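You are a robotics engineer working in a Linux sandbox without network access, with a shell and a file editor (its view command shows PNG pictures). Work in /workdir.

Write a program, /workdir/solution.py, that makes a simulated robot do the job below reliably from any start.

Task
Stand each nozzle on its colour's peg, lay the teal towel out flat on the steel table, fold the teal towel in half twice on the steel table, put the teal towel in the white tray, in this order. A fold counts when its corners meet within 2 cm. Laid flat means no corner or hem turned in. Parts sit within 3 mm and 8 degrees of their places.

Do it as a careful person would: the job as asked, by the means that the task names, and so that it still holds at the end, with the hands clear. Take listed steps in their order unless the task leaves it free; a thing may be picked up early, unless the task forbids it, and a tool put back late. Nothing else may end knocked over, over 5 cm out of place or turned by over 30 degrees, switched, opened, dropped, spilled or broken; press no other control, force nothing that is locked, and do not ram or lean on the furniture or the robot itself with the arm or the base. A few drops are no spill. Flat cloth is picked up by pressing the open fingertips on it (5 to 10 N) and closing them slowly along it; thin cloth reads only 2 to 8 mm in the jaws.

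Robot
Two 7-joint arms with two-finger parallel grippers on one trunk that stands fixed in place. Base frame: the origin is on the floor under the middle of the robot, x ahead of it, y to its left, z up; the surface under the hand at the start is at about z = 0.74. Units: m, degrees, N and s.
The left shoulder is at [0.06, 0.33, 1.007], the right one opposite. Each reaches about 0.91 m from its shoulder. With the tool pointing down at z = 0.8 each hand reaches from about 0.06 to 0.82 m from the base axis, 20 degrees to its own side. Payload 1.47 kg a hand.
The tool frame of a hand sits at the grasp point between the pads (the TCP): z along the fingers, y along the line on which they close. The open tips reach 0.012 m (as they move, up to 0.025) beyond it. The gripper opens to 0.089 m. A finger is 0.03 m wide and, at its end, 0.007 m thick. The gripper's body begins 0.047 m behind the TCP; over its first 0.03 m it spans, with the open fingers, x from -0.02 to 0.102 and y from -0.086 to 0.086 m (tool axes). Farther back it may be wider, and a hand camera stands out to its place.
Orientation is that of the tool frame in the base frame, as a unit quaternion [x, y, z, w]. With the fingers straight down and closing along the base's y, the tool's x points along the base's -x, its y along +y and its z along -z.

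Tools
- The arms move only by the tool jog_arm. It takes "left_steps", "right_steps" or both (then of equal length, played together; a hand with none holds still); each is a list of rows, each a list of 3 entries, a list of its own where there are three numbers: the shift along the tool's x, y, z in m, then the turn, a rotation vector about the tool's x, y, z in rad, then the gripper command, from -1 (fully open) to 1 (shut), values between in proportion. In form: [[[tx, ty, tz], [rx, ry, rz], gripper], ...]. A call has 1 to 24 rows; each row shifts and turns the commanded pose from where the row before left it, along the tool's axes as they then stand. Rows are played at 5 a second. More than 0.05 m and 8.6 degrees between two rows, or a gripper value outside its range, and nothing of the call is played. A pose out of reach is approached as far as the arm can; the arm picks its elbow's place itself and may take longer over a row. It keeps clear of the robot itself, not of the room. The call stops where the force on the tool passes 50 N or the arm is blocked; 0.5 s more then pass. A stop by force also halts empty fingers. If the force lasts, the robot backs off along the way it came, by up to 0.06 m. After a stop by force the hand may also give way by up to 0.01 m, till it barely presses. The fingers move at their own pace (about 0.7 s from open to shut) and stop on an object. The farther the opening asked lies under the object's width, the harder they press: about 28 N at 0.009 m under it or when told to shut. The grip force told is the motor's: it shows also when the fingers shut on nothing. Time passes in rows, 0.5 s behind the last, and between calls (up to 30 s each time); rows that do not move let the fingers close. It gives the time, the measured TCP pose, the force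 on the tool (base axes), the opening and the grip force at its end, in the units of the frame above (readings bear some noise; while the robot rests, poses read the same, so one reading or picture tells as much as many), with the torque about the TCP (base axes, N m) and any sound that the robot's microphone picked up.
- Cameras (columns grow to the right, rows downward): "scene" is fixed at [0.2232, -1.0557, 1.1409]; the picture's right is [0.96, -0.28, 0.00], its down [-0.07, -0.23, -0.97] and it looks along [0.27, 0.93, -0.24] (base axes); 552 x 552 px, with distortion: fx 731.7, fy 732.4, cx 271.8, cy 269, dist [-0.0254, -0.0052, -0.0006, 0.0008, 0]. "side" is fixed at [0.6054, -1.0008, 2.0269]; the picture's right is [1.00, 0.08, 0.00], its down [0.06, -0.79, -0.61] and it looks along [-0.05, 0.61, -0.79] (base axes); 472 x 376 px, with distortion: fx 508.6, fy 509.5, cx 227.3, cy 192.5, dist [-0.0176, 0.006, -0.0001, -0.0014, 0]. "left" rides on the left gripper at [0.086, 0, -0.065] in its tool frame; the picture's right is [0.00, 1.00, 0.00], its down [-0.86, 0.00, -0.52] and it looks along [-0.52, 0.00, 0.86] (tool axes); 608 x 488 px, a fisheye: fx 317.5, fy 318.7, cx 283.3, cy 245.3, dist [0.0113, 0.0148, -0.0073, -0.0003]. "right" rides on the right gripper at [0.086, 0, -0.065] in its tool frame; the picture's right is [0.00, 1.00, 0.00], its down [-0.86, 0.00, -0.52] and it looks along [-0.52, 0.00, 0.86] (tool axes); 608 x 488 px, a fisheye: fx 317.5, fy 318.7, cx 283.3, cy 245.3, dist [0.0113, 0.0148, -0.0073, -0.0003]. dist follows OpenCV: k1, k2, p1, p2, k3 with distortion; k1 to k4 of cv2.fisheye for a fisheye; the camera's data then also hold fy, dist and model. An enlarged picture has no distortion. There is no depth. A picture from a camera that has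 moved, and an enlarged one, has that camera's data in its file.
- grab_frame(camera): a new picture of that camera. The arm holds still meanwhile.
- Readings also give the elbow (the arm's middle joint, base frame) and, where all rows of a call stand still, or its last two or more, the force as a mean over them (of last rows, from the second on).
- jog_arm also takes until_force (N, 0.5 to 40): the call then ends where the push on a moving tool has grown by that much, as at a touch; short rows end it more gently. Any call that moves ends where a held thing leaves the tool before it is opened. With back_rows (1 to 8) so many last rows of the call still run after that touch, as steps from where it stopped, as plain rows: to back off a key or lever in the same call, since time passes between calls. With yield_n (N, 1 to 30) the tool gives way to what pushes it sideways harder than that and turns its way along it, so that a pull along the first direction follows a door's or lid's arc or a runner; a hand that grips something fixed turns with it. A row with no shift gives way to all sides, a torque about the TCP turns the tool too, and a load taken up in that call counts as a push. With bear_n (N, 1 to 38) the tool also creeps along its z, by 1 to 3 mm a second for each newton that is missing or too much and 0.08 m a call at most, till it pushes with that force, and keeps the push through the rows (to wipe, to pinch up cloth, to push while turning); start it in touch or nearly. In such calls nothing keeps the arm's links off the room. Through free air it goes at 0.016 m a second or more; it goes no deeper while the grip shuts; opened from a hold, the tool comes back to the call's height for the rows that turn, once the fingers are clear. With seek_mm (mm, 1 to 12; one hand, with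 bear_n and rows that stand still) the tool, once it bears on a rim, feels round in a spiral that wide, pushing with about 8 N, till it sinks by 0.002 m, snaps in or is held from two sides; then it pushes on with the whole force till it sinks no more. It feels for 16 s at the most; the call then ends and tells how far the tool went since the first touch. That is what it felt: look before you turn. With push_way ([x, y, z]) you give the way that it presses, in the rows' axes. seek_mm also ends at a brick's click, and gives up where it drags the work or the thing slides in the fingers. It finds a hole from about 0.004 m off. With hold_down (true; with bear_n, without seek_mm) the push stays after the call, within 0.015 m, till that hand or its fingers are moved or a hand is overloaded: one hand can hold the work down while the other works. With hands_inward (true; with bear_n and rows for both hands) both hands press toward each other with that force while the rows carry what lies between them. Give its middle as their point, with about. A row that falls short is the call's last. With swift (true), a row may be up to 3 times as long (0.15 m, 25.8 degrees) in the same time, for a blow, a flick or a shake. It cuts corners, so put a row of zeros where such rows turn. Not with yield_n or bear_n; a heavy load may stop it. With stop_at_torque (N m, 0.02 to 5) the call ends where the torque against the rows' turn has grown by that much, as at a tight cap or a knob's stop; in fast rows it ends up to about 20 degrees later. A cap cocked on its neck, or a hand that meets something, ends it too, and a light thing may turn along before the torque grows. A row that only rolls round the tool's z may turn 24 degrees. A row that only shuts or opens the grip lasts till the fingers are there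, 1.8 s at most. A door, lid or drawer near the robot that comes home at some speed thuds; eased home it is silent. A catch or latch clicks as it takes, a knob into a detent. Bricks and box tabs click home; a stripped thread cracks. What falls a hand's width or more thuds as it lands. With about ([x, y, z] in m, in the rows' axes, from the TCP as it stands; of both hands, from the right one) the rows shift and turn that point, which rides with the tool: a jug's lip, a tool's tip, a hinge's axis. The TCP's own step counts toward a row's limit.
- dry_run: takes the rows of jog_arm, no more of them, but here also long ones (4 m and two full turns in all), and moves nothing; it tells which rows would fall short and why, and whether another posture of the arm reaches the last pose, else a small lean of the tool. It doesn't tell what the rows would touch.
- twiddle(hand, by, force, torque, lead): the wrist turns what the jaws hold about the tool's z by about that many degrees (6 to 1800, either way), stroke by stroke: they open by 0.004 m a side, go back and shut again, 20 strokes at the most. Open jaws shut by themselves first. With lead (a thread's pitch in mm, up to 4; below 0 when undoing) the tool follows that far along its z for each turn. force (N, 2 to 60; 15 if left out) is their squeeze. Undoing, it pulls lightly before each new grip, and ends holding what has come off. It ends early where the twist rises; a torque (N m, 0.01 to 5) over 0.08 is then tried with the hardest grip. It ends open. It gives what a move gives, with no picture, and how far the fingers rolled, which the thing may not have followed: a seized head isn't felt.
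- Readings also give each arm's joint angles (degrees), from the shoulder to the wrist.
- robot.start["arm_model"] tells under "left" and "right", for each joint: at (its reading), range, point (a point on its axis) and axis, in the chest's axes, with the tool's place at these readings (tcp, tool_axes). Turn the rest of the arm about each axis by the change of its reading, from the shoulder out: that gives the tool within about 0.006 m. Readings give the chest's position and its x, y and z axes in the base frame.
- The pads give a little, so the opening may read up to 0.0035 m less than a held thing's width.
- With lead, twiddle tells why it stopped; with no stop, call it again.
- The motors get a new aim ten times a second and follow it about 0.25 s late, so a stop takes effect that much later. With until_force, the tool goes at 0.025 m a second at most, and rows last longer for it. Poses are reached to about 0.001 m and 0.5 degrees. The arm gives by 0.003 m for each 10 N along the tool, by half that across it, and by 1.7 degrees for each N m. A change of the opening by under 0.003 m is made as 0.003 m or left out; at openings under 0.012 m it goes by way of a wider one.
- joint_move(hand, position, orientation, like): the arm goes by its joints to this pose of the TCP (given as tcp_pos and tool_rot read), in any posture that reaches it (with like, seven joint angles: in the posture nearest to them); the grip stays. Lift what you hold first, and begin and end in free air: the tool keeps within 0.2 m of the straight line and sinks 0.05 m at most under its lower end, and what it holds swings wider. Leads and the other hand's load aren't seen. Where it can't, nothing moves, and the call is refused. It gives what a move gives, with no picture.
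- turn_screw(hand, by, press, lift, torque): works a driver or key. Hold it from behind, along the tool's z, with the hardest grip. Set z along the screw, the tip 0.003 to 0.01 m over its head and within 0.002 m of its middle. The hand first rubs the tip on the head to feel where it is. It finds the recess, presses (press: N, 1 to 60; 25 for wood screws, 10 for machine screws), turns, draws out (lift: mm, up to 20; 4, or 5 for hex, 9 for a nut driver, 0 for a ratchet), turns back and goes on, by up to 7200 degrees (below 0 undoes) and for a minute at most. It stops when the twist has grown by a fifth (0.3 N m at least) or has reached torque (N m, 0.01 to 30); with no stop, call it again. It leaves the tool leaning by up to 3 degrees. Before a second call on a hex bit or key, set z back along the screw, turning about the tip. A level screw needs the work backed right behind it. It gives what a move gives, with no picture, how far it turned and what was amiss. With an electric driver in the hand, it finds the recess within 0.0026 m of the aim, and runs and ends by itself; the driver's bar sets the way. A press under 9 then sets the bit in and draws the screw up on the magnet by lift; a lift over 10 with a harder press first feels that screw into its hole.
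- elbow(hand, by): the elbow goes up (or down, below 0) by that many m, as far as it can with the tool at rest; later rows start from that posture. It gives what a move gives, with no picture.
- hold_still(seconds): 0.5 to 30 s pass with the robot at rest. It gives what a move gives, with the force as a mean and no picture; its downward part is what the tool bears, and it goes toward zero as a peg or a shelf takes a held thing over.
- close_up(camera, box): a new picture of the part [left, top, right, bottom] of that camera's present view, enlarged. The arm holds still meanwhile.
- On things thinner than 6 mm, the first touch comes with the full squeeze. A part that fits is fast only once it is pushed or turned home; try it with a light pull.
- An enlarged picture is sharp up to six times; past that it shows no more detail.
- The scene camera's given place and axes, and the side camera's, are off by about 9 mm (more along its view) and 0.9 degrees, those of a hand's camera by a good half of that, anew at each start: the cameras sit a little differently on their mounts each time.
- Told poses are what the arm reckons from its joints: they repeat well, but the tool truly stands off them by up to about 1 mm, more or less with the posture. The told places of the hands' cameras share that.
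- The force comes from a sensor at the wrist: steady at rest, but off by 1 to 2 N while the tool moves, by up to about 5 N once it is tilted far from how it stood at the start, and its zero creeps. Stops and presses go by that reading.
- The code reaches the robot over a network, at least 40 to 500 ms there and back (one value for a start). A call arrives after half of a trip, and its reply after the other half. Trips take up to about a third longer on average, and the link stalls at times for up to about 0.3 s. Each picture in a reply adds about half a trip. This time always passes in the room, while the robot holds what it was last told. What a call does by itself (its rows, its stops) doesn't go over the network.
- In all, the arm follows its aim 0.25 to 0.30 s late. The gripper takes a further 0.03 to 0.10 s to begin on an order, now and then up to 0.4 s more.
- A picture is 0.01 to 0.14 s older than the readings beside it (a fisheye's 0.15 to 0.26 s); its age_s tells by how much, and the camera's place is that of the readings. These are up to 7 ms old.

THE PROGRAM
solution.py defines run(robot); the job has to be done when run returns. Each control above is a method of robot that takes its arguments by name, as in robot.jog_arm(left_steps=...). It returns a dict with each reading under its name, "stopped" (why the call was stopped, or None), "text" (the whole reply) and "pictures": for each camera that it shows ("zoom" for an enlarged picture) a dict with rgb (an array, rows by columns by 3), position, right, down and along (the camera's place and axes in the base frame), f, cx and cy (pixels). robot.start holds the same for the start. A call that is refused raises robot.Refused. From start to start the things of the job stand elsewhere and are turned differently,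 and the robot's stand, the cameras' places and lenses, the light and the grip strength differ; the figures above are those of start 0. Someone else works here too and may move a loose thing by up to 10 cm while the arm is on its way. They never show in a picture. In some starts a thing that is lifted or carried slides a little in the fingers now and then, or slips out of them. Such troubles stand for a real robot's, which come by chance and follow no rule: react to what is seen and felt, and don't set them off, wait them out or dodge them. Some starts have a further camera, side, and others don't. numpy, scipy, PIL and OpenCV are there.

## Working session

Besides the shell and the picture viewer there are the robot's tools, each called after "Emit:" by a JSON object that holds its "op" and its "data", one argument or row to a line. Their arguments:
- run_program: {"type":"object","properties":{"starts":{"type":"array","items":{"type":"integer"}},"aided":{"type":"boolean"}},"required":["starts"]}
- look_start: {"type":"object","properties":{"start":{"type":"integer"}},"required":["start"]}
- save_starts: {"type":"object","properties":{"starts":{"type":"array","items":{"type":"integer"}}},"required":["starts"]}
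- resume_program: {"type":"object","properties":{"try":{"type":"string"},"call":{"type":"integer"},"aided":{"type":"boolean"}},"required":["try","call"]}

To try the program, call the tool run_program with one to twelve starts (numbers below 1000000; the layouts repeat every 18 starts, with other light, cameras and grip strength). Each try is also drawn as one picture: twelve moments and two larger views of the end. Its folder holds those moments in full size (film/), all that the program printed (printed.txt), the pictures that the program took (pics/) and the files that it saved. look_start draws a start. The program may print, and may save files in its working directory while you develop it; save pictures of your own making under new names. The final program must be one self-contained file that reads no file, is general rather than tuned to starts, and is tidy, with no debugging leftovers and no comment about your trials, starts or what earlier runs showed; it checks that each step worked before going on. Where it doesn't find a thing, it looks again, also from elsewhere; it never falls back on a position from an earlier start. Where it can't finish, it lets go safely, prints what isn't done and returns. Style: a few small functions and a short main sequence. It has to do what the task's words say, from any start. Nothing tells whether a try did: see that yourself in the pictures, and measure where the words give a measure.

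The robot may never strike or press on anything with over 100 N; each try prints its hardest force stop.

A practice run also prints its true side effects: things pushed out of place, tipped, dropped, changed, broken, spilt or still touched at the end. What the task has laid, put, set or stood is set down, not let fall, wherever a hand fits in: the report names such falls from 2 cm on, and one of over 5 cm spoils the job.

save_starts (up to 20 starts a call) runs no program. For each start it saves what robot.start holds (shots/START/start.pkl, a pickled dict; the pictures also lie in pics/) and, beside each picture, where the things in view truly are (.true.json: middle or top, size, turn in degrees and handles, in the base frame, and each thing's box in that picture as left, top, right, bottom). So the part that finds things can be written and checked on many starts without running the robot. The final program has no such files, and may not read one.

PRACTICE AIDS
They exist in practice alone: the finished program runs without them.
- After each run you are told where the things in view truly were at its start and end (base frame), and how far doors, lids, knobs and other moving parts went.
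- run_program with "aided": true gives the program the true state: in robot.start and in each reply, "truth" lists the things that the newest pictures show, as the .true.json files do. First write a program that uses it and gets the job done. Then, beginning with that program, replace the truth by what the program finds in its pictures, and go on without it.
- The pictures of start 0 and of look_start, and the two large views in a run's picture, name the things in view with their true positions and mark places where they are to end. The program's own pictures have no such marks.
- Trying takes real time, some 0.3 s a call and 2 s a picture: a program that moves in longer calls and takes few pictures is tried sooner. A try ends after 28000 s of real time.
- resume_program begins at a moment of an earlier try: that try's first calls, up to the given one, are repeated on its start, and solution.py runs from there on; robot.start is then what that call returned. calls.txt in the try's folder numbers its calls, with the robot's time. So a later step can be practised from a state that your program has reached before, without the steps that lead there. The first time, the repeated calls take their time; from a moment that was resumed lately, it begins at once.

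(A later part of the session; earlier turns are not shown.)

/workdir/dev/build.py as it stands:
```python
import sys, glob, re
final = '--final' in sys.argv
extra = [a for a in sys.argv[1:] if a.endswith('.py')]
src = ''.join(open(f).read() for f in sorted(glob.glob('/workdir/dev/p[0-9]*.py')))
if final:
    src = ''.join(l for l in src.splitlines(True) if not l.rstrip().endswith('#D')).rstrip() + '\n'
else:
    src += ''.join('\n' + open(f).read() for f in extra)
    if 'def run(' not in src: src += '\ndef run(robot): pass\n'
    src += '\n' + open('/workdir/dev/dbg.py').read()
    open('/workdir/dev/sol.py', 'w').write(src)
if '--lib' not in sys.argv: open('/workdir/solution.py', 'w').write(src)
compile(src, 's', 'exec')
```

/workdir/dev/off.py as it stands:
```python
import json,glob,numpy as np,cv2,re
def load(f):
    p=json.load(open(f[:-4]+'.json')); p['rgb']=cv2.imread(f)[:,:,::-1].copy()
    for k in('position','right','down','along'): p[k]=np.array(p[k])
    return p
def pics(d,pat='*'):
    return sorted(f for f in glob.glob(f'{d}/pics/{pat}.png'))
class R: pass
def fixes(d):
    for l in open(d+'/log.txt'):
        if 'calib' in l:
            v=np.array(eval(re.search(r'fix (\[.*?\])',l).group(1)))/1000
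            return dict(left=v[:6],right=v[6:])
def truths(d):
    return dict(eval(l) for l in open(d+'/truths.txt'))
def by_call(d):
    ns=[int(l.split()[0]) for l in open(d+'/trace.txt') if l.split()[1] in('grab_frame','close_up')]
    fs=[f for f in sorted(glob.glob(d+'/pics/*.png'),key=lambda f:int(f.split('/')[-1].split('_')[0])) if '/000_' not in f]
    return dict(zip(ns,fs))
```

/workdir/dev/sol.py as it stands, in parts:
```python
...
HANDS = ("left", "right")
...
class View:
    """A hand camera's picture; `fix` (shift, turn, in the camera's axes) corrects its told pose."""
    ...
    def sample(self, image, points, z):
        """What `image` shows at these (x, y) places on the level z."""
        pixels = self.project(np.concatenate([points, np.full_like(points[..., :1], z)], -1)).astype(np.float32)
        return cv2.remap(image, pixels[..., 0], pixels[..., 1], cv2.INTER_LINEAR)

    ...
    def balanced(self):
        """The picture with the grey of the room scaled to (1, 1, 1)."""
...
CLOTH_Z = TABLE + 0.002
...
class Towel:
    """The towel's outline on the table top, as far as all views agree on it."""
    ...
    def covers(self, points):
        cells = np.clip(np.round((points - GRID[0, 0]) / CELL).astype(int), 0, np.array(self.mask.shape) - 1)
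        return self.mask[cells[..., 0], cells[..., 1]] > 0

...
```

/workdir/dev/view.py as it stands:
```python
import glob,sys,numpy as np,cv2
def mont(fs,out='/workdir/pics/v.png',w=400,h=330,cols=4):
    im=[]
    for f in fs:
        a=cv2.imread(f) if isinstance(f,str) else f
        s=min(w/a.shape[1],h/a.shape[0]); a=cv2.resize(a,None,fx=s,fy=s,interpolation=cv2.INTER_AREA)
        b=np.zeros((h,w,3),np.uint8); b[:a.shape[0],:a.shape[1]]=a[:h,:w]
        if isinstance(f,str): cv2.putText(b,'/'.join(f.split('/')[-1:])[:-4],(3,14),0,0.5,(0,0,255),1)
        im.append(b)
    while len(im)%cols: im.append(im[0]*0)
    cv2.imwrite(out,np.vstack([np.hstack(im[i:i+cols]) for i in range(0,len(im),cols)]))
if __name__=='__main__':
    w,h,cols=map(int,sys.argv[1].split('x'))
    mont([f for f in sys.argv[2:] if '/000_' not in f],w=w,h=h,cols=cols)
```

View /workdir/pics/v.png

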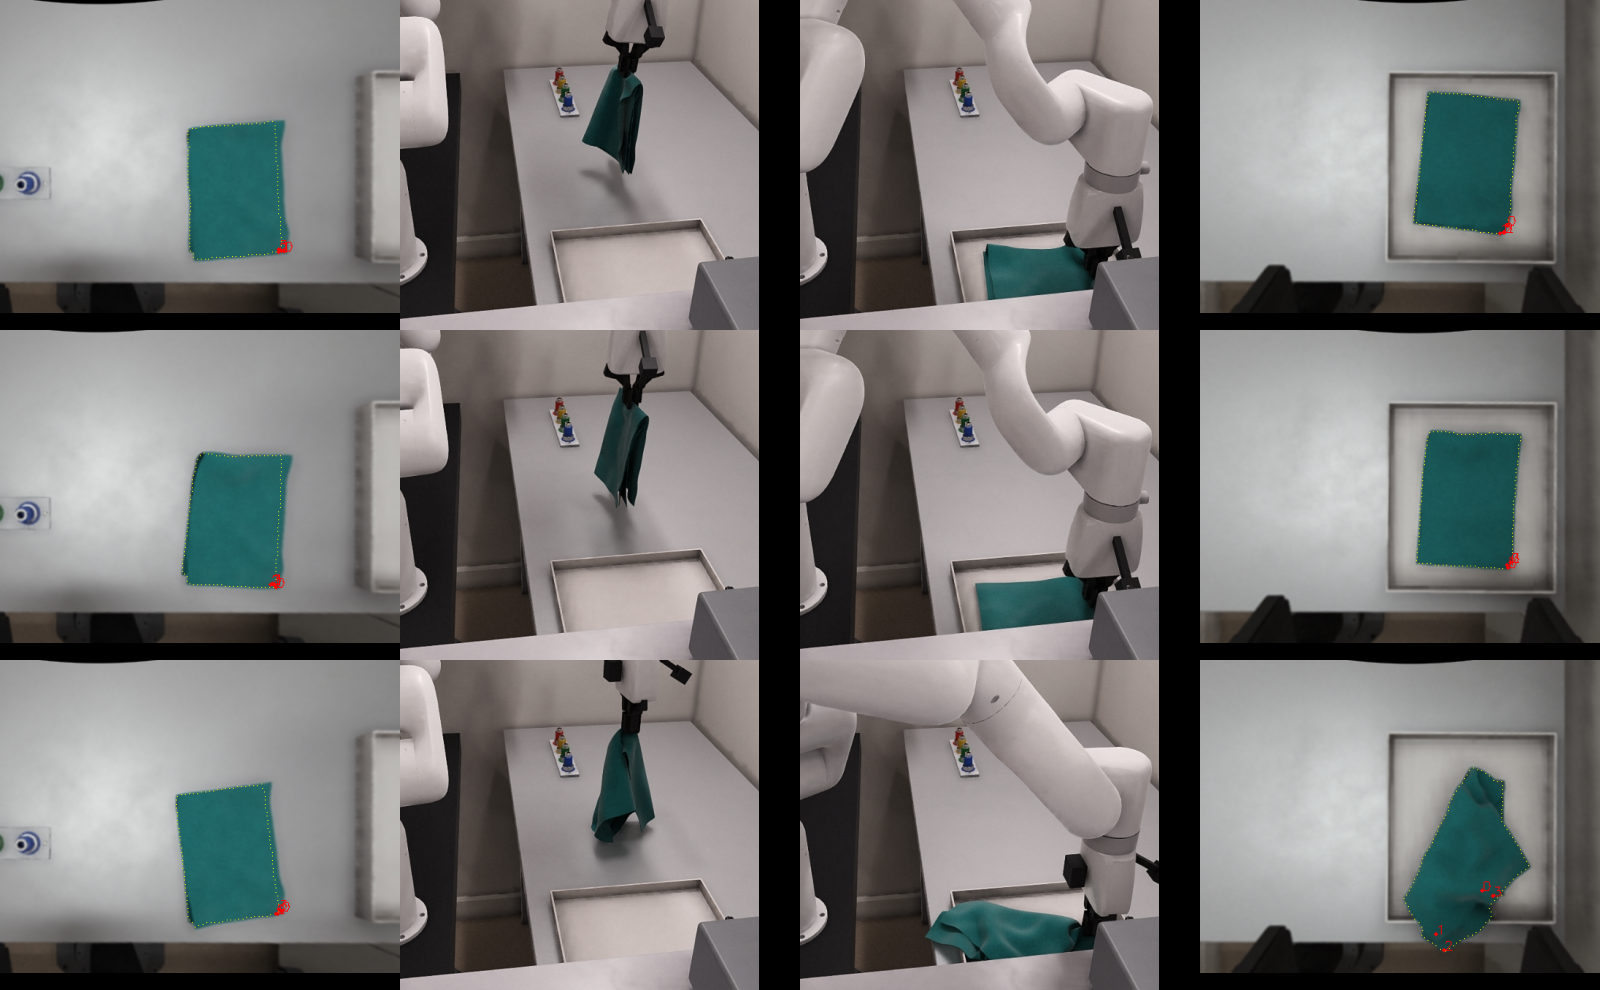

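```bash
cd /workdir/dev; sed -i "s/,'',l,1)/,'',l,count=1)/" f3.py; python3 sm.py '026*' v | cut -c1-210; cat t21.py
```

```text
== 026_start54 {offset:0.015 slack:0.03 tilt:1.5 limit:560 seed:8}
82: 0.34 firstR[1,0.005] w2.4 h.446 s.452 >L[3,.005] w3.2 T0.409
115: 0.6 FLIP [[3,.037],[0,.036]] w2.7/2.4 T0.301
134: 0.79 PL1LR
142: 0.97  273 270 | 398 375 | 469 475 z[3,1,1,16] err 3:3^16 0:15^3 2:3^1 1:7^1 | [0.392,0.274] blunt [2,16,6,8] PL1R
150: 0.97  272 270 | 397 380 | 472 475 z[1,1,1,16] err 3:2^16 0:11^1 2:3^1 1:6^1 | [0.393,0.274] blunt [3,12,6,7] SMOOTH [[3,.035],[0,.039]] w2.4/2.4 T0.300
169: 0.98  269 276 | 395 388 | 474 481 z[1,1,1,1] err 3:5^1 0:6^1 2:1^1 1:7^1 | [0.392,0.275] blunt [1,8,5,7] w2.4/2.4
183:FOLD1 0.5  8 6 | 395 394 | 391 398 z[2,1,1,3]  | [0.394,0.14] blunt [137,137,3,2] w6.5
198:FOLD2 0.28  25 8 | 5 24 | 30 7 z[1,1,3,4]  | [0.196,0.151] blunt [170,165,105,98] w5.1
230:END 0.27  18 4 | 5 20 | 23 3 z[5,7,8,10]  | [0.204,0.154] blunt [160,153,100,97]
== 026_start57 {offset:0.015 slack:0.03 tilt:3.5 limit:560 seed:6}
84: 0.29 firstR[1,0.005] w3.2 h.445 s.451 >L[3,.006] w2.3 T0.410
117: 0.6 FLIP [[2,.037],[1,.039]] w2.3/2.9 T0.282
136: 0.43 FLIP [[3,.045],[1,.039]] w2.0/2.0 T0.364
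155: 0.33 firstL[3,0.004] w2.3 h.441 s.439 >R[1,.006] w2.3 T0.416
190: 0.56 FLIP [[3,.032],[0,.036]] w6.5/2.3 T0.287
210: 0.77 PL1LR
218: 0.84  255 192 | 394 377 | 462 426 z[19,1,1,12] err 3:59^12 0:17^19 2:28^1 1:4^1 | [0.396,0.255] blunt [40,18,30,8] PL1LR
226: 0.86  266 176 | 395 383 | 468 421 z[9,1,1,6] err 3:74^6 0:3^9 2:27^1 1:5^1 | [0.397,0.267] blunt [34,6,29,8] PL1L
234: 0.86  266 172 | 394 384 | 467 420 z[8,1,1,6] err 3:82^6 0:1^8 2:21^1 1:7^1 | [0.394,0.271] blunt [37,4,23,9] FLIP [[2,.069],[1,.034]] w2.3/2.3 T0.268
254: 0.79 PL1LR
262: 0.93  260 270 | 361 393 | 468 452 z[1,18,4,4] err 2:15^4 1:20^18 3:13^4 0:12^1 | [0.39,0.28] blunt [11,24,16,13] PL1R
270: 0.94  268 270 | 360 393 | 468 456 z[1,11,4,4] err 2:14^4 1:22^11 3:13^4 0:13^1 | [0.39,0.28] blunt [11,23,16,14] PL1R
278: 0.95  269 270 | 361 393 | 468 458 z[1,8,4,4] err 2:15^4 1:21^8 3:14^4 0:13^1 | [0.39,0.28] blunt [10,21,17,14] FLIP [[3,.036],[0,.036]] w2.3/2.3 T0.303
297: 0.79 PL1LR
305: 0.96  268 268 | 395 372 | 469 467 z[1,1,7,8] err 3:1^8 0:25^1 2:4^7 1:22^1 | [0.391,0.276] blunt [2,17,5,23] PL1R
313: 0.97  259 269 | 395 379 | 468 469 z[17,1,7,7] err 3:1^7 0:13^17 2:3^7 1:20^1 | [0.392,0.276] blunt [3,13,4,21] SMOOTH [[3,.036],[0,.039]] w2.9/3.6 T0.303
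333: 0.99  271 266 | 394 390 | 476 475 z[1,1,7,1] err 3:2^1 0:8^1 2:9^7 1:9^1 | [0.394,0.277] blunt [2,3,7,10] w2.3/2.3
347:FOLD1 0.51  8 6 | 395 394 | 394 395 z[6,3,1,1]  | [0.396,0.138] blunt [138,137,1,1] THIN[0.0023]
359:FOLD2 0.5  12 11 | 394 379 | 387 386 z[6,4,1,1]  | [0.388,0.138] blunt [141,135,6,4] THIN[0.002]
371:FOLD2 0.49  15 12 | 395 376 | 385 386 z[5,4,1,2]  | [0.39,0.138] blunt [143,137,8,7] THIN[0.0023]
383:FOLD2 0.51  17 16 | 394 371 | 383 382 z[6,5,1,2]  | [0.388,0.138] blunt [140,135,7,7] w2.0
397:FOLD2 0.3  79 31 | 55 12 | 41 77 z[1,1,1,1]  | [0.22,0.188] blunt [137,167,95,130]
400: 0.3
== 026_start58 {offset:0.028 slack:0.03 tilt:3.5 limit:560 seed:3}
84: 0.35 firstR[1,0.005] w2.4 h.44 s.447 >L[3,.07] w2.0 T0.397
117: 0.3 FLIP [[3,.049],[1,.042]] w4.1/2.8 T0.349
136: 0.32 FLIP [[2,.039],[1,.099]] w2.0/6.4 T0.225
155: 0.53 FLIP [[2,.026],[1,.038]] w3.2/2.4 T0.237
174: 0.61 firstR[0,0.013] w2.4 h.377 s.422 >L[2,.003] w2.4 T0.403
207: 0.58 FLIP [[3,.034],[0,.037]] w2.4/4.1 T0.253
226: 0.55 FLIP [[2,.039],[1,.043]] w6.9/2.0 T0.304
245: 0.58 FLIP [[3,.064],[0,.053]] w2.4/2.4 T0.266
264: 0.62 firstL[2,0.026] w5.2 h.382 s.415 >R[0,.014] w6.4 T0.380
299: 0.52
== 026_start60 {offset:0.015 slack:0.03 tilt:3.5 limit:560 seed:10}
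83: 0.31 firstR[1,0.005] w2.4 h.451 s.454 >L[3,.003] chg0.26 >L[3,.004] w2.7 T0.405
120: 0.57 FLIP [[3,.052],[0,.037]] w4.0/2.4 T0.253
139: 0.58 firstR[0,0.004] w2.7 h.438 s.45 >L[2,.004] w2.4 T0.424
172: 0.59 FLIP [[3,.034],[0,.046]] THIN[0.,0.0024]
184: 0.6 FLIP [[3,.036],[0,.04]] w2.4/2.4 T0.276
203: 0.75 PL1LR
211: 0.93  249 268 | 376 363 | 471 430 z[22,1,1,13] err 3:24^13 0:4^22 2:9^1 1:31^1 | [0.391,0.277] blunt [23,8,10,20] PL1L
219: 0.93  249 269 | 376 366 | 472 432 z[22,1,1,11] err 3:21^11 0:4^22 2:8^1 1:31^1 | [0.391,0.277] blunt [21,8,9,20] PL1L
227: 0.93  249 270 | 376 365 | 471 432 z[22,1,1,10] err 3:22^10 0:4^22 2:9^1 1:31^1 | [0.391,0.277] blunt [23,8,10,20] FLIP [[2,.038],[1,.027]] w2.4/2.0 T0.302
246: 0.59 firstR[0,0.048] w2.7 h.359 s.399 >L[2,.076] THIN[0.] >L[2,.077] w7.6 T0.377
289: 0.5 FLIP [[3,.035],[1,.045]] w2.4/2.0 T0.415
308: 0.48
== 026_start61 {offset:0.028 slack:0.03 tilt:1.5 limit:560 seed:1} wall0 wall0
82: 0.31 firstL[3,0.006] w2.5 h.436 s.438 >R[1,.006] w2.5 T0.414
116: 0.34 firstR[0,0.004] w2.5 h.446 s.446 >L[2,.006] w2.5 T0.432
150: 0.53 FLIP [[2,.039],[1,.037]] w2.5/2.5 T0.305
169: 0.41 firstR[1,0.042] w4.3 h.428 s.423 >L[3,.005] w2.5 T0.371
202: 0.55 FLIP [[2,.036],[1,.022]] w2.5/3.2 T0.288
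221: 0.39 FLIP [[3,.049],[1,.049]] w6.1/2.5 T0.350
240: 0.31 firstR[0,0.004] w2.5 h.437 s.434 >L[2,.005] w2.5 T0.423
274: 0.58 FLIP [[3,.035],[0,.054]] w2.5/11.2 T0.268
293: 0.75
== 026_start62 {offset:0.028 slack:0.03 tilt:3.5 limit:560 seed:11} stand68 bring68 stand87 stand126
176: 0.26 firstR[1,0.004] w2.5 h.449 s.446 >L[3,.01] w10.9 T0.407
209: 0.59 FLIP [[3,.036],[0,.036]] w3.9/2.5 T0.285
228: 0.68 FLIP [[2,.019],[1,.038]] w2.5/2.5 T0.317
247: 0.64 firstR[0,0.006] w2.5 h.41 s.431 >L[2,.049] w2.8 T0.379
280: 0.53 FLIP [[2,.021],[1,.036]] w2.0/2.5 T0.307
299: 0.41 FLIP [[2,.035],[0,.078]] w0.0/2.5
312: 0.41 FLIP [[2,.036],[0,.081]] w2.0/2.5 T0.306
331: 0.3 firstR[0,0.006] w2.5 h.435 s.436 >L[2,.082] w2.0 T0.381
364: 0.64
== 026_start63 {offset:0.028 slack:0.03 tilt:1.5 limit:560 seed:9}
82: 0.28 firstR[1,0.004] w2.8 h.434 s.436 >L[3,.004] w2.8 T0.415
115: 0.61 FLIP [[3,.038],[0,.035]] w2.3/2.3 T0.302
134: 0.76 PL1LR
142: 0.86  255 213 | 393 383 | 461 444 z[17,1,1,12] err 3:45^12 0:17^17 2:17^1 1:2^1 | [0.392,0.258] blunt [22,15,19,4] PL1LR
150: 0.98  274 270 | 394 379 | 471 474 z[1,1,1,3] err 3:4^3 0:12^1 2:6^1 1:7^1 | [0.392,0.279] blunt [6,9,8,8] SMOOTH [[3,.039],[0,.035]] w2.3/2.3 T0.303
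169: 0.98  272 272 | 394 390 | 475 479 z[1,1,1,1] err 3:5^1 0:7^1 2:6^1 1:7^1 | [0.394,0.276] blunt [1,4,7,7] w2.3/2.3
183:FOLD1 0.53  6 6 | 393 395 | 394 394 z[2,1,1,3]  | [0.396,0.138] blunt [136,137,4,2] w7.6
197:FOLD2 0.27  10 5 | 5 10 | 15 3 z[1,1,2,4]  | [0.194,0.145] blunt [170,168,101,99] w9.9
238:END 0.26  8 22 | 8 13 | 15 17 z[5,6,7,11]  | [0.208,0.142] blunt [168,161,101,92]
== 026_start64 {offset:0.015 slack:0.03 tilt:1.5 limit:560 seed:0}
85: 0.32 firstR[1,0.005] w2.4 h.445 s.447 >L[3,.006] w3.2 T0.418
118: 0.62 FLIP [[3,.037],[0,.037]] w2.4/2.4 T0.302
137: 0.71 PL1LR
145: 0.82  191 214 | 324 378 | 467 328 z[12,1,2,8]  | [0.388,0.268] blunt [31,6,12,69] FLIP [[2,.04],[1,.075]] w2.4/4.0 T0.237
164: 0.52 firstL[3,0.005] w2.4 h.419 s.445 >R[1,.004] w2.4 T0.433
198: 0.6 FLIP [[3,.037],[0,.037]] w2.4/2.4 T0.302
217: 0.71 PL1LR
225: 0.79 PL1LR
233: 0.95  204 270 | 372 378 | 475 407 z[1,1,1,10] err 3:10^10 0:5^1 2:3^1 1:75^1 | [0.388,0.274] blunt [10,6,2,60] SMOOTH [[3,.035],[0,.036]] w2.4/2.4 T0.299
255: 0.87  197 274 | 286 389 | 471 307 z[1,1,1,2] err 3:1^2 0:2^1 2:4^1 1:173^1 | [0.386,0.274] blunt [3,5,8,93]
258: 0.87  197 274 | 286 389 | 471 307 z[1,1,1,2] err 3:1^2 0:3^1 2:4^1 1:173^1 | [0.386,0.274] blunt [3,5,7,93] SMOOTH [[3,.037],[0,.036]] w2.4/2.4 T0.302
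277: 0.99  270 274 | 396 392 | 480 477 z[4,8,1,3] err 3:4^3 0:5^4 2:4^1 1:8^8 | [0.391,0.277] blunt [2,1,6,9] w2.4/2.4
291:FOLD1 0.53  6 7 | 396 397 | 398 395 z[3,1,1,5]  | [0.394,0.136] blunt [139,139,2,2] w2.4
305:FOLD2 0.26  21 9 | 33 14 | 21 25 z[1,1,1,5]  | [0.199,0.14] blunt [166,171,98,96] w3.2
337:END 0.27  17 10 | 28 7 | 14 20 z[6,7,7,11]  | [0.21,0.149] blunt [158,156,92,97]
== 026_start65 {offset:0.028 slack:0.03 tilt:1.5 limit:560 seed:5} stand57 stand70
133: 0.4 firstR[1,0.006] w2.3 h.442 s.452 >L[3,.007] w2.3 T0.434
166: 0.61 FLIP [[3,.039],[0,.037]] w2.3/2.3 T0.303
185: 0.79 PL1LR
193: 0.97  273 260 | 395 376 | 471 466 z[5,1,1,17] err 3:9^17 0:11^5 2:7^1 1:5^1 | [0.391,0.276] blunt [13,11,10,9] SMOOTH [[3,.036],[0,.04]] w11.2/2.3 T0.280
212: 0.98  272 259 | 394 323 | 476 411 z[1,1,1,1] err 3:67^1 0:7^1 2:4^1 1:6^1 | [0.39,0.277] blunt [37,7,7,9] PL1L
220: 0.97  273 259 | 394 326 | 477 413 z[1,1,1,1] err 3:64^1 0:7^1 2:5^1 1:6^1 | [0.39,0.278] blunt [36,5,8,9] PL1L
228: 0.97  273 257 | 393 326 | 477 411 z[1,1,1,1] err 3:67^1 0:6^1 2:6^1 1:5^1 | [0.389,0.276] blunt [38,5,8,8] FLIP [[2,.039],[1,.035]] w2.3/2.3 T0.303
247: 0.75 PL1LR
255: 0.86  217 241 | 376 375 | 469 408 z[1,7,3,1] err 2:7^3 1:44^7 3:33^1 0:18^1 | [0.39,0.265] blunt [8,31,22,21] PL1R
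263: 0.85  210 242 | 376 376 | 468 407 z[1,4,3,1] err 2:6^3 1:49^4 3:32^1 0:19^1 | [0.392,0.266] blunt [7,30,20,22] PL1R
271: 0.86  205 246 | 387 366 | 463 412 z[1,5,5,1] err 2:4^5 1:50^5 3:34^1 0:18^1 | [0.388,0.267] blunt [6,19,21,22] FLIP [[3,.021],[0,.037]] w2.3/2.3 T0.302
290: 0.76 PL1LR
298: 0.96  221 254 | 366 367 | 476 392 z[2,1,3,18] err 3:29^18 0:4^2 2:3^3 1:64^1 | [0.392,0.274] blunt [17,6,4,37] PL1L
306: 0.96  221 267 | 367 377 | 476 409 z[2,1,3,16] err 3:11^16 0:4^2 2:5^3 1:64^1 | [0.392,0.274] blunt [10,7,7,38] SMOOTH [[3,.031],[0,.038]] w2.3/2.3 T0.296
325: 1.0  273 268 | 396 385 | 475 475 z[1,1,3,15] err 3:3^15 0:5^1 2:4^3 1:3^1 | [0.392,0.276] blunt [2,7,4,7] w2.3/2.9
339:FOLD1 0.51  6 16 | 397 388 | 394 391 z[1,1,1,16]  | [0.394,0.136] blunt [137,137,0,9] w4.4
353:FOLD2 0.26  19 20 | 14 16 | 17 20 z[2,2,2,17]  | [0.195,0.137] blunt [172,173,102,107] w3.6
385:END 0.26  15 21 | 7 21 | 11 24 z[7,6,10,24]  | [0.204,0.142] blunt [167,166,96,99]
== 026_start66 {offset:0.015 slack:0.03 tilt:3.5 limit:560 seed:2}
82: 0.37 firstR[1,0.005] w2.4 h.44 s.449 >L[3,.004] w2.4 T0.415
115: 0.63 FLIP [[3,.036],[0,.036]] w2.4/2.4 T0.303
134: 0.76 PL1LR
142: 0.87  259 209 | 398 375 | 467 434 z[15,1,1,7] err 3:52^7 0:12^15 2:18^1 1:4^1 | [0.395,0.259] blunt [27,14,18,5] PL1L
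150: 0.87  261 210 | 397 378 | 467 437 z[15,1,1,7] err 3:49^7 0:11^15 2:20^1 1:3^1 | [0.395,0.261] blunt [24,12,21,5] PL1L
158: 0.87  260 210 | 397 379 | 466 439 z[15,1,1,7] err 3:47^7 0:11^15 2:20^1 1:3^1 | [0.395,0.259] blunt [24,14,21,5] FLIP [[2,.046],[1,.035]] w2.4/2.4 T0.286
177: 0.8 PL1LR
185: 0.88  201 272 | 378 393 | 470 431 z[1,6,7,1] err 2:3^7 1:54^6 3:4^1 0:22^1 | [0.396,0.274] blunt [1,29,5,23] PL1R
193: 0.88  200 272 | 376 393 | 470 429 z[1,5,7,1] err 2:3^7 1:56^5 3:4^1 0:22^1 | [0.396,0.274] blunt [1,29,5,23] PL1R
201: 0.88  200 272 | 376 393 | 470 429 z[1,5,7,1] err 2:3^7 1:56^5 3:4^1 0:22^1 | [0.396,0.274] blunt [1,29,5,23] FLIP [[3,.035],[0,.063]] w2.4/2.4 T0.269
220: 0.67 firstR[1,0.006] w2.4 h.433 s.436 >L[3,.004] w2.4 T0.412
253: 0.59 FLIP [[2,.037],[1,.031]] w2.4/2.4 T0.268
272: 0.65 firstR[1,0.044] w2.9 h.436 s.429 >L[3,.012] w2.4 T0.390
305: 0.53 FLIP [[3,.019],[0,.039]] w2.4/2.4 T0.302
324: 0.77 PL1LR
332: 0.81  261 152 | 390 369 | 459 395 z[15,1,1,2] err 3:100^2 0:12^15 2:33^1 1:4^1 | [0.394,0.258] blunt [47,15,32,6] PL1LR
340: 0.82  271 151 | 390 369 | 462 394 z[8,1,1,2]  | [0.392,0.272] blunt [49,4,28,7]
== 026_start67 {offset:0.015 slack:0.03 tilt:1.5 limit:560 seed:4}
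82: 0.32 firstR[1,0.005] w2.4 h.443 s.448 >L[3,.004] w3.6 T0.414
115: 0.6 FLIP [[3,.043],[0,.036]] w2.7/2.4 T0.304
134: 0.74 PL1LR
142: 0.85  270 189 | 397 376 | 464 429 z[11,1,1,15] err 3:67^15 0:4^11 2:21^1 1:2^1 | [0.391,0.268] blunt [37,6,24,4] PL1L
150: 0.98  272 271 | 395 377 | 471 474 z[1,1,1,1] err 3:6^1 0:10^1 2:5^1 1:7^1 | [0.393,0.277] blunt [8,12,9,8] SMOOTH [[3,.032],[0,.036]] w3.3/2.7 T0.303
169: 0.99  270 255 | 396 375 | 475 457 z[1,1,1,1] err 3:20^1 0:4^1 2:4^1 1:6^1 | [0.394,0.276] blunt [12,6,6,8] w2.4/2.4
183:FOLD1 0.51  5 15 | 396 380 | 394 382 z[1,1,1,3]  | [0.395,0.139] blunt [140,137,1,0] w4.5
197:FOLD2 0.28  30 11 | 5 31 | 33 7 z[1,1,2,5]  | [0.198,0.158] blunt [166,163,105,97] w3.9
229:END 0.27  23 16 | 2 24 | 22 16 z[6,5,7,10]  | [0.206,0.155] blunt [157,159,93,99]
== 026_start71 {offset:0.028 slack:0.03 tilt:3.5 limit:560 seed:7}
116: 0.25 firstR[1,0.01] w2.3 h.432 s.438 >LNone
140: 0.26 firstR[2,0.043] THIN[0.]
152: 0.25 firstR[3,0.044] w3.0 h.382 s.392 >L[1,.038] w2.3 T0.355
186: 0.55 FLIP [[0,.035],[3,.013]] w2.3/6.8 T0.254
205: 0.59 FLIP [[1,.028],[2,.018]] w2.3/2.7 T0.314
224: 0.65 firstL[1,0.049] w2.3 h.431 s.432 >R[2,.005] w1.9 T0.304
257: 0.79 PL1LR
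265: 0.95  266 264 | 382 355 | 447 460 z[6,9,7,15] err 1:5^9 2:4^7 0:28^6 3:12^15 | [0.387,0.275] blunt [6,6,29,12] SMOOTH [[1,.035],[2,.036]] w2.3/2.3 T0.303
284: 0.93  254 267 | 385 325 | 424 454 z[1,1,7,11] err 1:14^1 2:2^7 0:58^1 3:12^11 | [0.386,0.274] blunt [15,3,27,12] PL1L
292: 0.94  265 268 | 391 325 | 424 465 z[1,5,7,11] err 1:5^5 2:4^7 0:60^1 3:11^11 | [0.388,0.275] blunt [4,2,30,9] SMOOTH [[1,.038],[2,.038]] w2.3/1.9 T0.306
311: 0.92  252 271 | 359 325 | 424 436 z[1,1,5,11] err 1:23^1 2:17^5 0:50^1 3:19^11 | [0.366,0.277] blunt [27,16,21,19]
from sol import *
import off,re,glob,sys
from view import mont
def diag_states(pat):
    for d in sorted(glob.glob('/workdir/runs/'+pat)):
        L=open(d+'/log.txt').read().splitlines(); last=None
        fx=off.fixes(d); tr=off.truths(d)
        for i,l in enumerate(L):
            if ' first ' in l: last='d'; 
            if ' hem ' in l: last='h'
            if 'LOST' in l or ('next' in l and 'None' in l): last=None
            if 'SPREAD' in l and last=='d':
                n=int(re.match(r'\[(\d+)',l).group(1)); last=None
                bc=off.by_call(d); fs=[[bc[m]] if m in bc else [] for m in (n-1,n)]
                if not all(fs): continue
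                nxt=[x for x in L[i+1:] if 'SPREAD' in x][:1]
                o=nxt and re.search(r'open ([\d.]+)',nxt[0]).group(1)
                yield d,n,[View(off.load(f[0]),fx[h]) for f,h in zip(fs,HANDS)],[t for t in tr[n] if 'towel' in t['name']][0],o
if __name__=='__main__':
    ims=[]
    for d,n,views,t,o in diag_states(sys.argv[1]):
        tw=Towel(views); c=tw.centre
        g=np.stack(np.meshgrid(c[0]+np.arange(0.13,-0.15,-0.001),c[1]+np.arange(0.2,-0.2,-0.001),indexing='ij'),-1)
        im=np.mean([np.log(v.sample(v.balanced[...,1],g,CLOTH_Z)+0.01) for v in views],0)
        m=tw.covers(g); med=np.median(im[m])
        im=np.clip((im-med)*400+128,0,255).astype(np.uint8); im=cv2.cvtColor(im,cv2.COLOR_GRAY2BGR)
        for i,k in enumerate(t['own_corners']):
            cv2.putText(im,str(i),(int((c[1]+0.2-k[1])*1000),int((c[0]+0.13-k[0])*1000)),0,0.5,(0,0,255),1)
        cv2.putText(im,f"{d[-2:]} {n} ->{o}",(3,270),0,0.7,(255,0,0),2); ims.append(im)
    mont(ims[int(sys.argv[2]):int(sys.argv[3])],w=400,h=280,cols=4); print(len(ims))
```

```bash
cd /workdir/dev; python3 build.py --lib; python3 t21.py '02[56]*' 0 24; ls old* | head -60
```

```text
55
old:
p0_head.py
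p1_view.py
p2_rig.py
p3_survey.py
p4_nozzles.py
p5_see.py
p6_010.py
p6_cloth.py
p7_010.py
p7_spread.py
p8_010.py
p8_fold.py

old2:
dbg.py
p0_head.py
p1_view.py
p2_rig.py
p3_survey.py
p4_nozzles.py
p5_see.py
p6_cloth.py
p7_spread.py
p8_fold.py
p9_main.py

old3:
dbg.py
p0_head.py
p1_view.py
p2_rig.py
p3_survey.py
p4_nozzles.py
p5_see.py
p6_cloth.py
p7_spread.py
p8_fold.py
p9_main.py

old4:
dbg.py
p0_head.py
p1_view.py
p2_rig.py
p3_survey.py
p4_nozzles.py
p5_see.py
p6_cloth.py
p7_spread.py
p8_fold.py
p9_main.py
```

View /workdir/pics/v.png

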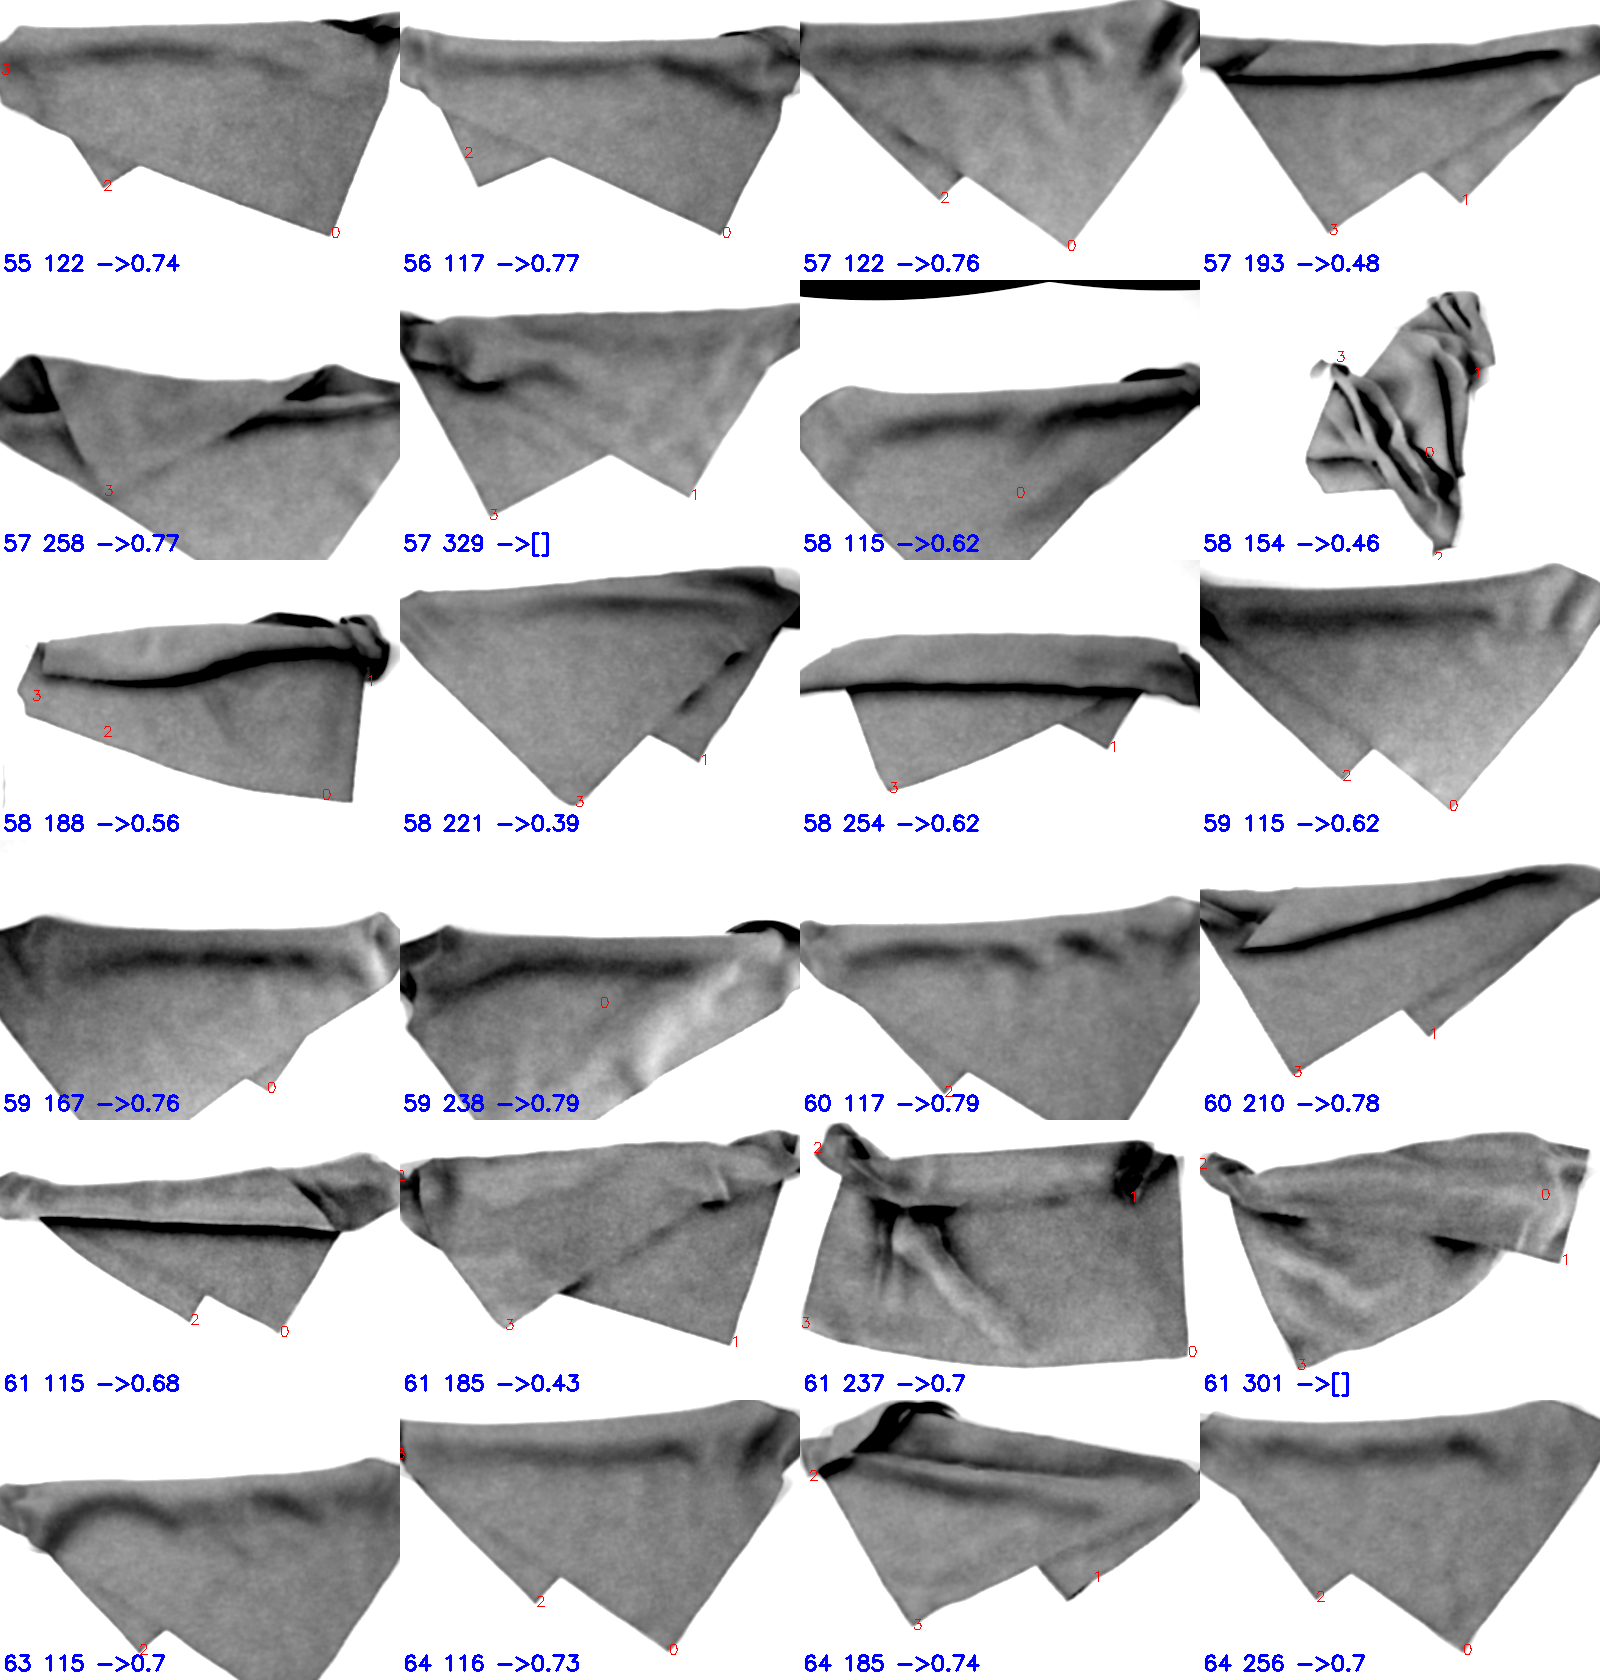

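```bash
cd /workdir/dev; cat > t23.py <<'EOF'
import re,glob,numpy as np
for d in sorted(glob.glob('/workdir/runs/02[56]*')):
    L=open(d+'/log.txt').read().splitlines(); prev=None
    for i,l in enumerate(L):
        if ' first ' in l: prev='d'
        if ' hem ' in l and 'None' not in l:
            blk=L[i:i+9]; g=lambda k:next((eval(x.split(k)[1]) for x in blk if f'  {k}' in x),None)
            p,c,w=g('press'),g('closed'),g('lifted')
            o=next((re.search(r'open ([\d.]+)',x).group(1) for x in L[i:] if 'SPREAD' in x),None)
            if p and c and prev=='d': print(d[-11:],l.split()[0][1:],l.split('hem')[1],'z',[int(round((a[0][2]-.765)*1000)) for a in p],'F',[a[1] for a in p],[a[1][2] for a in c],'w',[round(a[0]*1000,1) for a in c],w and [round(a*1000,1) for a in w],o)
            prev='h'
EOF
python3 t23.py
```

```text
025_start55 122  -1 [[3,0.013],[0,0.036]] 0.012 0.032 16 z [-3, -3] F [4.2, 4.9] [5.2, 6.5] w [5.3, 4.2] [2.7, 2.3] 0.74
025_start56 117  -1 [[3,0.037],[0,0.037]] 0 0.032 17 z [-3, -3] F [4.3, 6.5] [5.2, 7.9] w [2.1, 2.3] [2.1, 2.3] 0.77
025_start57 122  -1 [[3,0.03],[0,0.036]] 0 0.032 18 z [-3, -3] F [5.0, 6.5] [6.7, 7.3] w [6.5, 2.3] [3.2, 2.3] 0.76
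025_start57 193  -1 [[3,0.037],[0,0.044]] 0 0.032 22 z [3, 3] F [-0.1, 2.6] [0.6, 4.3] w [0.0, 8.5] [0.0, 2.0] 0.48
025_start57 258  -1 [[2,0.037],[1,0.036]] 0 0.032 4 z [-3, -3] F [4.3, 5.6] [6.3, 8.1] w [2.3, 2.3] [2.3, 2.3] 0.77
025_start58 115  -1 [[2,0.031],[1,0.018]] 0.012 0.026 14 z [-3, -3] F [5.5, 6.4] [7.9, 6.7] w [2.4, 6.0] [2.4, 3.2] 0.62
025_start58 254  -1 [[3,0.027],[0,0.037]] 0.012 0.026 22 z [-3, -3] F [5.4, 6.1] [7.6, 8.4] w [6.9, 8.8] [2.0, 3.2] 0.62
025_start59 115  -1 [[3,0.048],[0,0.034]] 0.012 0.032 26 z [2, 1] F [1.1, 0.8] [3.2, 4.5] w [2.5, 2.5] [2.5, 2.5] 0.62
025_start59 167  -1 [[2,0.035],[1,0.039]] 0.012 0.032 8 z [-3, -3] F [7.2, 5.5] [9.1, 6.5] w [2.5, 2.5] [2.5, 2.5] 0.76
025_start59 238  -1 [[2,0.035],[1,0.035]] 0.012 0.032 7 z [-3, -3] F [4.0, 4.6] [5.6, 6.5] w [2.5, 5.9] [2.5, 2.5] 0.79
025_start60 117  -1 [[3,0.035],[0,0.03]] 0.012 0.026 11 z [-3, -3] F [5.2, 5.5] [6.5, 7.8] w [2.7, 2.0] [2.7, 2.0] 0.79
025_start60 210  -1 [[3,0.031],[0,0.041]] 0 0.026 17 z [-3, -3] F [5.0, 3.9] [8.1, 6.0] w [6.0, 2.4] [2.0, 2.4] 0.78
025_start61 115  -1 [[3,0.032],[0,0.034]] 0 0.026 21 z [-3, -3] F [6.8, 9.8] [7.9, 11.0] w [3.2, 2.5] [3.2, 2.5] 0.68
025_start61 185  -1 [[2,0.029],[1,0.032]] 0 0.026 20 z [-3, -3] F [8.4, 7.2] [9.8, 10.6] w [6.8, 2.5] [3.2, 2.5] 0.43
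025_start61 237  -1 [[3,0.072],[0,0.031]] 0 0.026 20 z [-3, -3] F [8.9, 7.7] [12.8, 12.4] w [7.2, 2.5] [0.0, 2.5] 0.7
025_start63 115  -1 [[3,0.038],[0,0.036]] 0.012 0.032 13 z [2, 0] F [1.4, 1.9] [4.4, 5.9] w [6.9, 2.3] [2.8, 2.3] 0.7
025_start64 116  -1 [[3,0.019],[0,0.039]] 0 0.032 27 z [-3, -3] F [8.1, 9.3] [10.4, 14.3] w [7.6, 2.4] [6.4, 2.4] 0.73
025_start64 185  -1 [[3,0.037],[0,0.042]] 0 0.032 22 z [-3, -3] F [5.5, 7.6] [6.8, 10.9] w [5.6, 5.2] [2.4, 4.0] 0.74
025_start64 256  -1 [[3,0.042],[0,0.039]] 0 0.032 18 z [-3, -3] F [5.2, 6.4] [9.2, 10.1] w [8.0, 4.8] [3.2, 2.4] 0.7
025_start71 146  -1 [[1,0.043],[2,0.033]] 0 0.026 20 z [-3, -3] F [4.8, 5.1] [6.3, 7.5] w [1.9, 1.1] [1.9, 1.1] 0.5
025_start71 215  -1 [[0,0.039],[3,0.029]] 0 0.026 16 z [-3, -3] F [6.3, 4.2] [7.0, 5.1] w [2.3, 1.1] [2.3, 1.1] 0.36
025_start71 269  -1 [[0,0.033],[3,0.031]] 0 0.026 4 z [-3, -3] F [4.2, 5.8] [6.1, 7.3] w [2.3, 6.1] [2.3, 2.3] 0.71
026_start54 115  -1 [[3,0.037],[0,0.036]] z [-3, -3] F [4.2, 6.5] [5.7, 8.2] w [7.3, 2.4] [2.7, 2.4] 0.79
026_start57 117  -1 [[2,0.037],[1,0.039]] z [-3, -3] F [5.0, 5.0] [6.6, 6.5] w [2.3, 2.9] [2.3, 2.9] 0.43
026_start57 190  -1 [[3,0.032],[0,0.036]] z [-3, -3] F [6.2, 6.1] [7.9, 8.0] w [8.5, 2.3] [6.5, 2.3] 0.77
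026_start58 117  -1 [[3,0.049],[1,0.042]] z [-3, -3] F [5.9, 6.3] [10.3, 8.2] w [6.0, 7.1] [4.1, 2.8] 0.32
026_start58 207  -1 [[3,0.034],[0,0.037]] z [-3, -3] F [5.7, 7.2] [8.2, 12.9] w [2.4, 7.6] [2.4, 4.1] 0.55
026_start60 120  -1 [[3,0.052],[0,0.037]] z [3, 1] F [1.7, 1.1] [3.9, 3.9] w [7.6, 2.4] [4.0, 2.4] 0.58
026_start60 172  -1 [[3,0.034],[0,0.046]] z [2, 2] F [-0.2, 2.0] [-0.2, 3.4] w [0.0, 2.4] None 0.6
026_start60 289  -1 [[3,0.035],[1,0.045]] z [-3, -3] F [5.8, 6.3] [7.7, 8.3] w [2.4, 2.0] [2.4, 2.0] 0.48
026_start61 150  -1 [[2,0.039],[1,0.037]] z [-3, -3] F [5.8, 9.4] [8.4, 11.9] w [8.6, 2.5] [2.5, 2.5] 0.41
026_start61 202  -1 [[2,0.036],[1,0.022]] z [-3, -3] F [5.5, 7.7] [6.9, 12.2] w [2.5, 8.3] [2.5, 3.2] 0.39
026_start61 274  -1 [[3,0.035],[0,0.054]] z [-3, -3] F [5.3, 9.7] [6.4, 10.8] w [2.5, 11.2] [2.5, 11.2] 0.75
026_start62 209  -1 [[3,0.036],[0,0.036]] z [-3, -3] F [8.9, 9.6] [10.3, 11.9] w [6.7, 2.5] [3.9, 2.5] 0.68
026_start62 280  -1 [[2,0.021],[1,0.036]] z [4, 1] F [2.3, 1.3] [4.4, 4.9] w [2.0, 2.8] [2.0, 2.5] 0.41
026_start63 115  -1 [[3,0.038],[0,0.035]] z [-3, -3] F [6.5, 9.4] [7.9, 12.0] w [2.8, 2.3] [2.3, 2.3] 0.76
026_start64 118  -1 [[3,0.037],[0,0.037]] z [1, 1] F [0.8, 1.8] [3.1, 6.6] w [2.4, 2.4] [2.4, 2.4] 0.71
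026_start64 198  -1 [[3,0.037],[0,0.037]] z [-3, -3] F [5.6, 9.7] [7.7, 12.7] w [2.4, 2.4] [2.4, 2.4] 0.71
026_start65 166  -1 [[3,0.039],[0,0.037]] z [-3, -3] F [4.9, 4.5] [6.5, 6.9] w [4.7, 2.3] [2.3, 2.3] 0.79
026_start66 115  -1 [[3,0.036],[0,0.036]] z [1, 1] F [0.1, 1.5] [2.5, 3.1] w [2.4, 2.4] [2.4, 2.4] 0.76
026_start66 253  -1 [[2,0.037],[1,0.031]] z [-3, -3] F [6.3, 8.5] [8.7, 8.8] w [2.4, 2.4] [2.4, 2.4] 0.65
026_start66 305  -1 [[3,0.019],[0,0.039]] z [-3, -3] F [5.2, 10.6] [6.8, 11.8] w [2.4, 2.4] [2.4, 2.4] 0.77
026_start67 115  -1 [[3,0.043],[0,0.036]] z [-3, -3] F [5.0, 4.5] [6.4, 7.0] w [4.5, 2.4] [2.7, 2.4] 0.74
026_start71 186  -1 [[0,0.035],[3,0.013]] z [-3, -3] F [4.7, 5.5] [7.5, 7.4] w [2.3, 7.2] [2.3, 6.8] 0.59
026_start71 265  1 [[1,0.035],[2,0.036]] z [-3, -3] F [7.5, 8.2] [8.3, 8.6] w [2.3, 2.3] [2.3, 2.3] 0.93
```

```bash
cd /workdir/dev; cat > t24.py <<'EOF'
"""t24.py RUN:n,n,... : enhanced top views of SPREAD states with the plough strokes"""
from sol import *
import off,re,glob,sys
from view import mont
ims=[]
for a in sys.argv[1:]:
    r,ns=a.split(':'); d=glob.glob('/workdir/runs/'+r)[0]; bc=off.by_call(d); fx=off.fixes(d); L=open(d+'/log.txt').read().splitlines()
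    try: tr=off.truths(d)
    except Exception: tr={}
    for n in map(int,ns.split(',')):
        views=[View(off.load(bc[m]),fx[h]) for m,h in zip((n-1,n),HANDS)]
        tw=Towel(views); c=tw.centre
        g=np.stack(np.meshgrid(c[0]+np.arange(0.18,-0.16,-0.001),c[1]+np.arange(0.23,-0.23,-0.001),indexing='ij'),-1)
        w=np.clip((g[...,1]-c[1])/0.1+0.5,0,1)
        im=sum(k*(lambda z:z-np.median(z[tw.covers(g)]))(np.log(v.sample(v.balanced[...,1],g,CLOTH_Z)+0.01)) for v,k in zip(views,(w,1-w)))
        im=cv2.cvtColor(np.clip(im*330+128,0,255).astype(np.uint8),cv2.COLOR_GRAY2BGR)
        px=lambda k:(int((c[1]+0.23-k[1])*1000),int((c[0]+0.18-k[0])*1000))
        for t in tr.get(n,[]):
            for i,k in enumerate(t.get('own_corners',[])): cv2.circle(im,px(k),2,(0,0,255),-1); cv2.putText(im,str(i),px(k),0,0.5,(0,0,255),1)
        for l in L:
            if l.startswith(f'[{n} ') and ' plough ' in l:
                for s,wy,gp in [eval(x) for x in re.findall(r':(\[\[.*?\],[\d.]+\])',l)]:
                    s=np.array(s); cv2.arrowedLine(im,px(s),px(s+gp*np.array(wy)),(255,0,0),1)
        cv2.putText(im,f"{d[-2:]} {n}",(3,335),0,0.7,(255,0,0),2); ims.append(im)
mont(ims,w=400,h=296,cols=4)
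EOF
python3 t24.py 026_start65:185,193,247,255,263,271,290,298 026_start64:137,145,217,225 026_start57:210,218,226,254 026_start67:134,142,150,169
```

```text
(no output)
```

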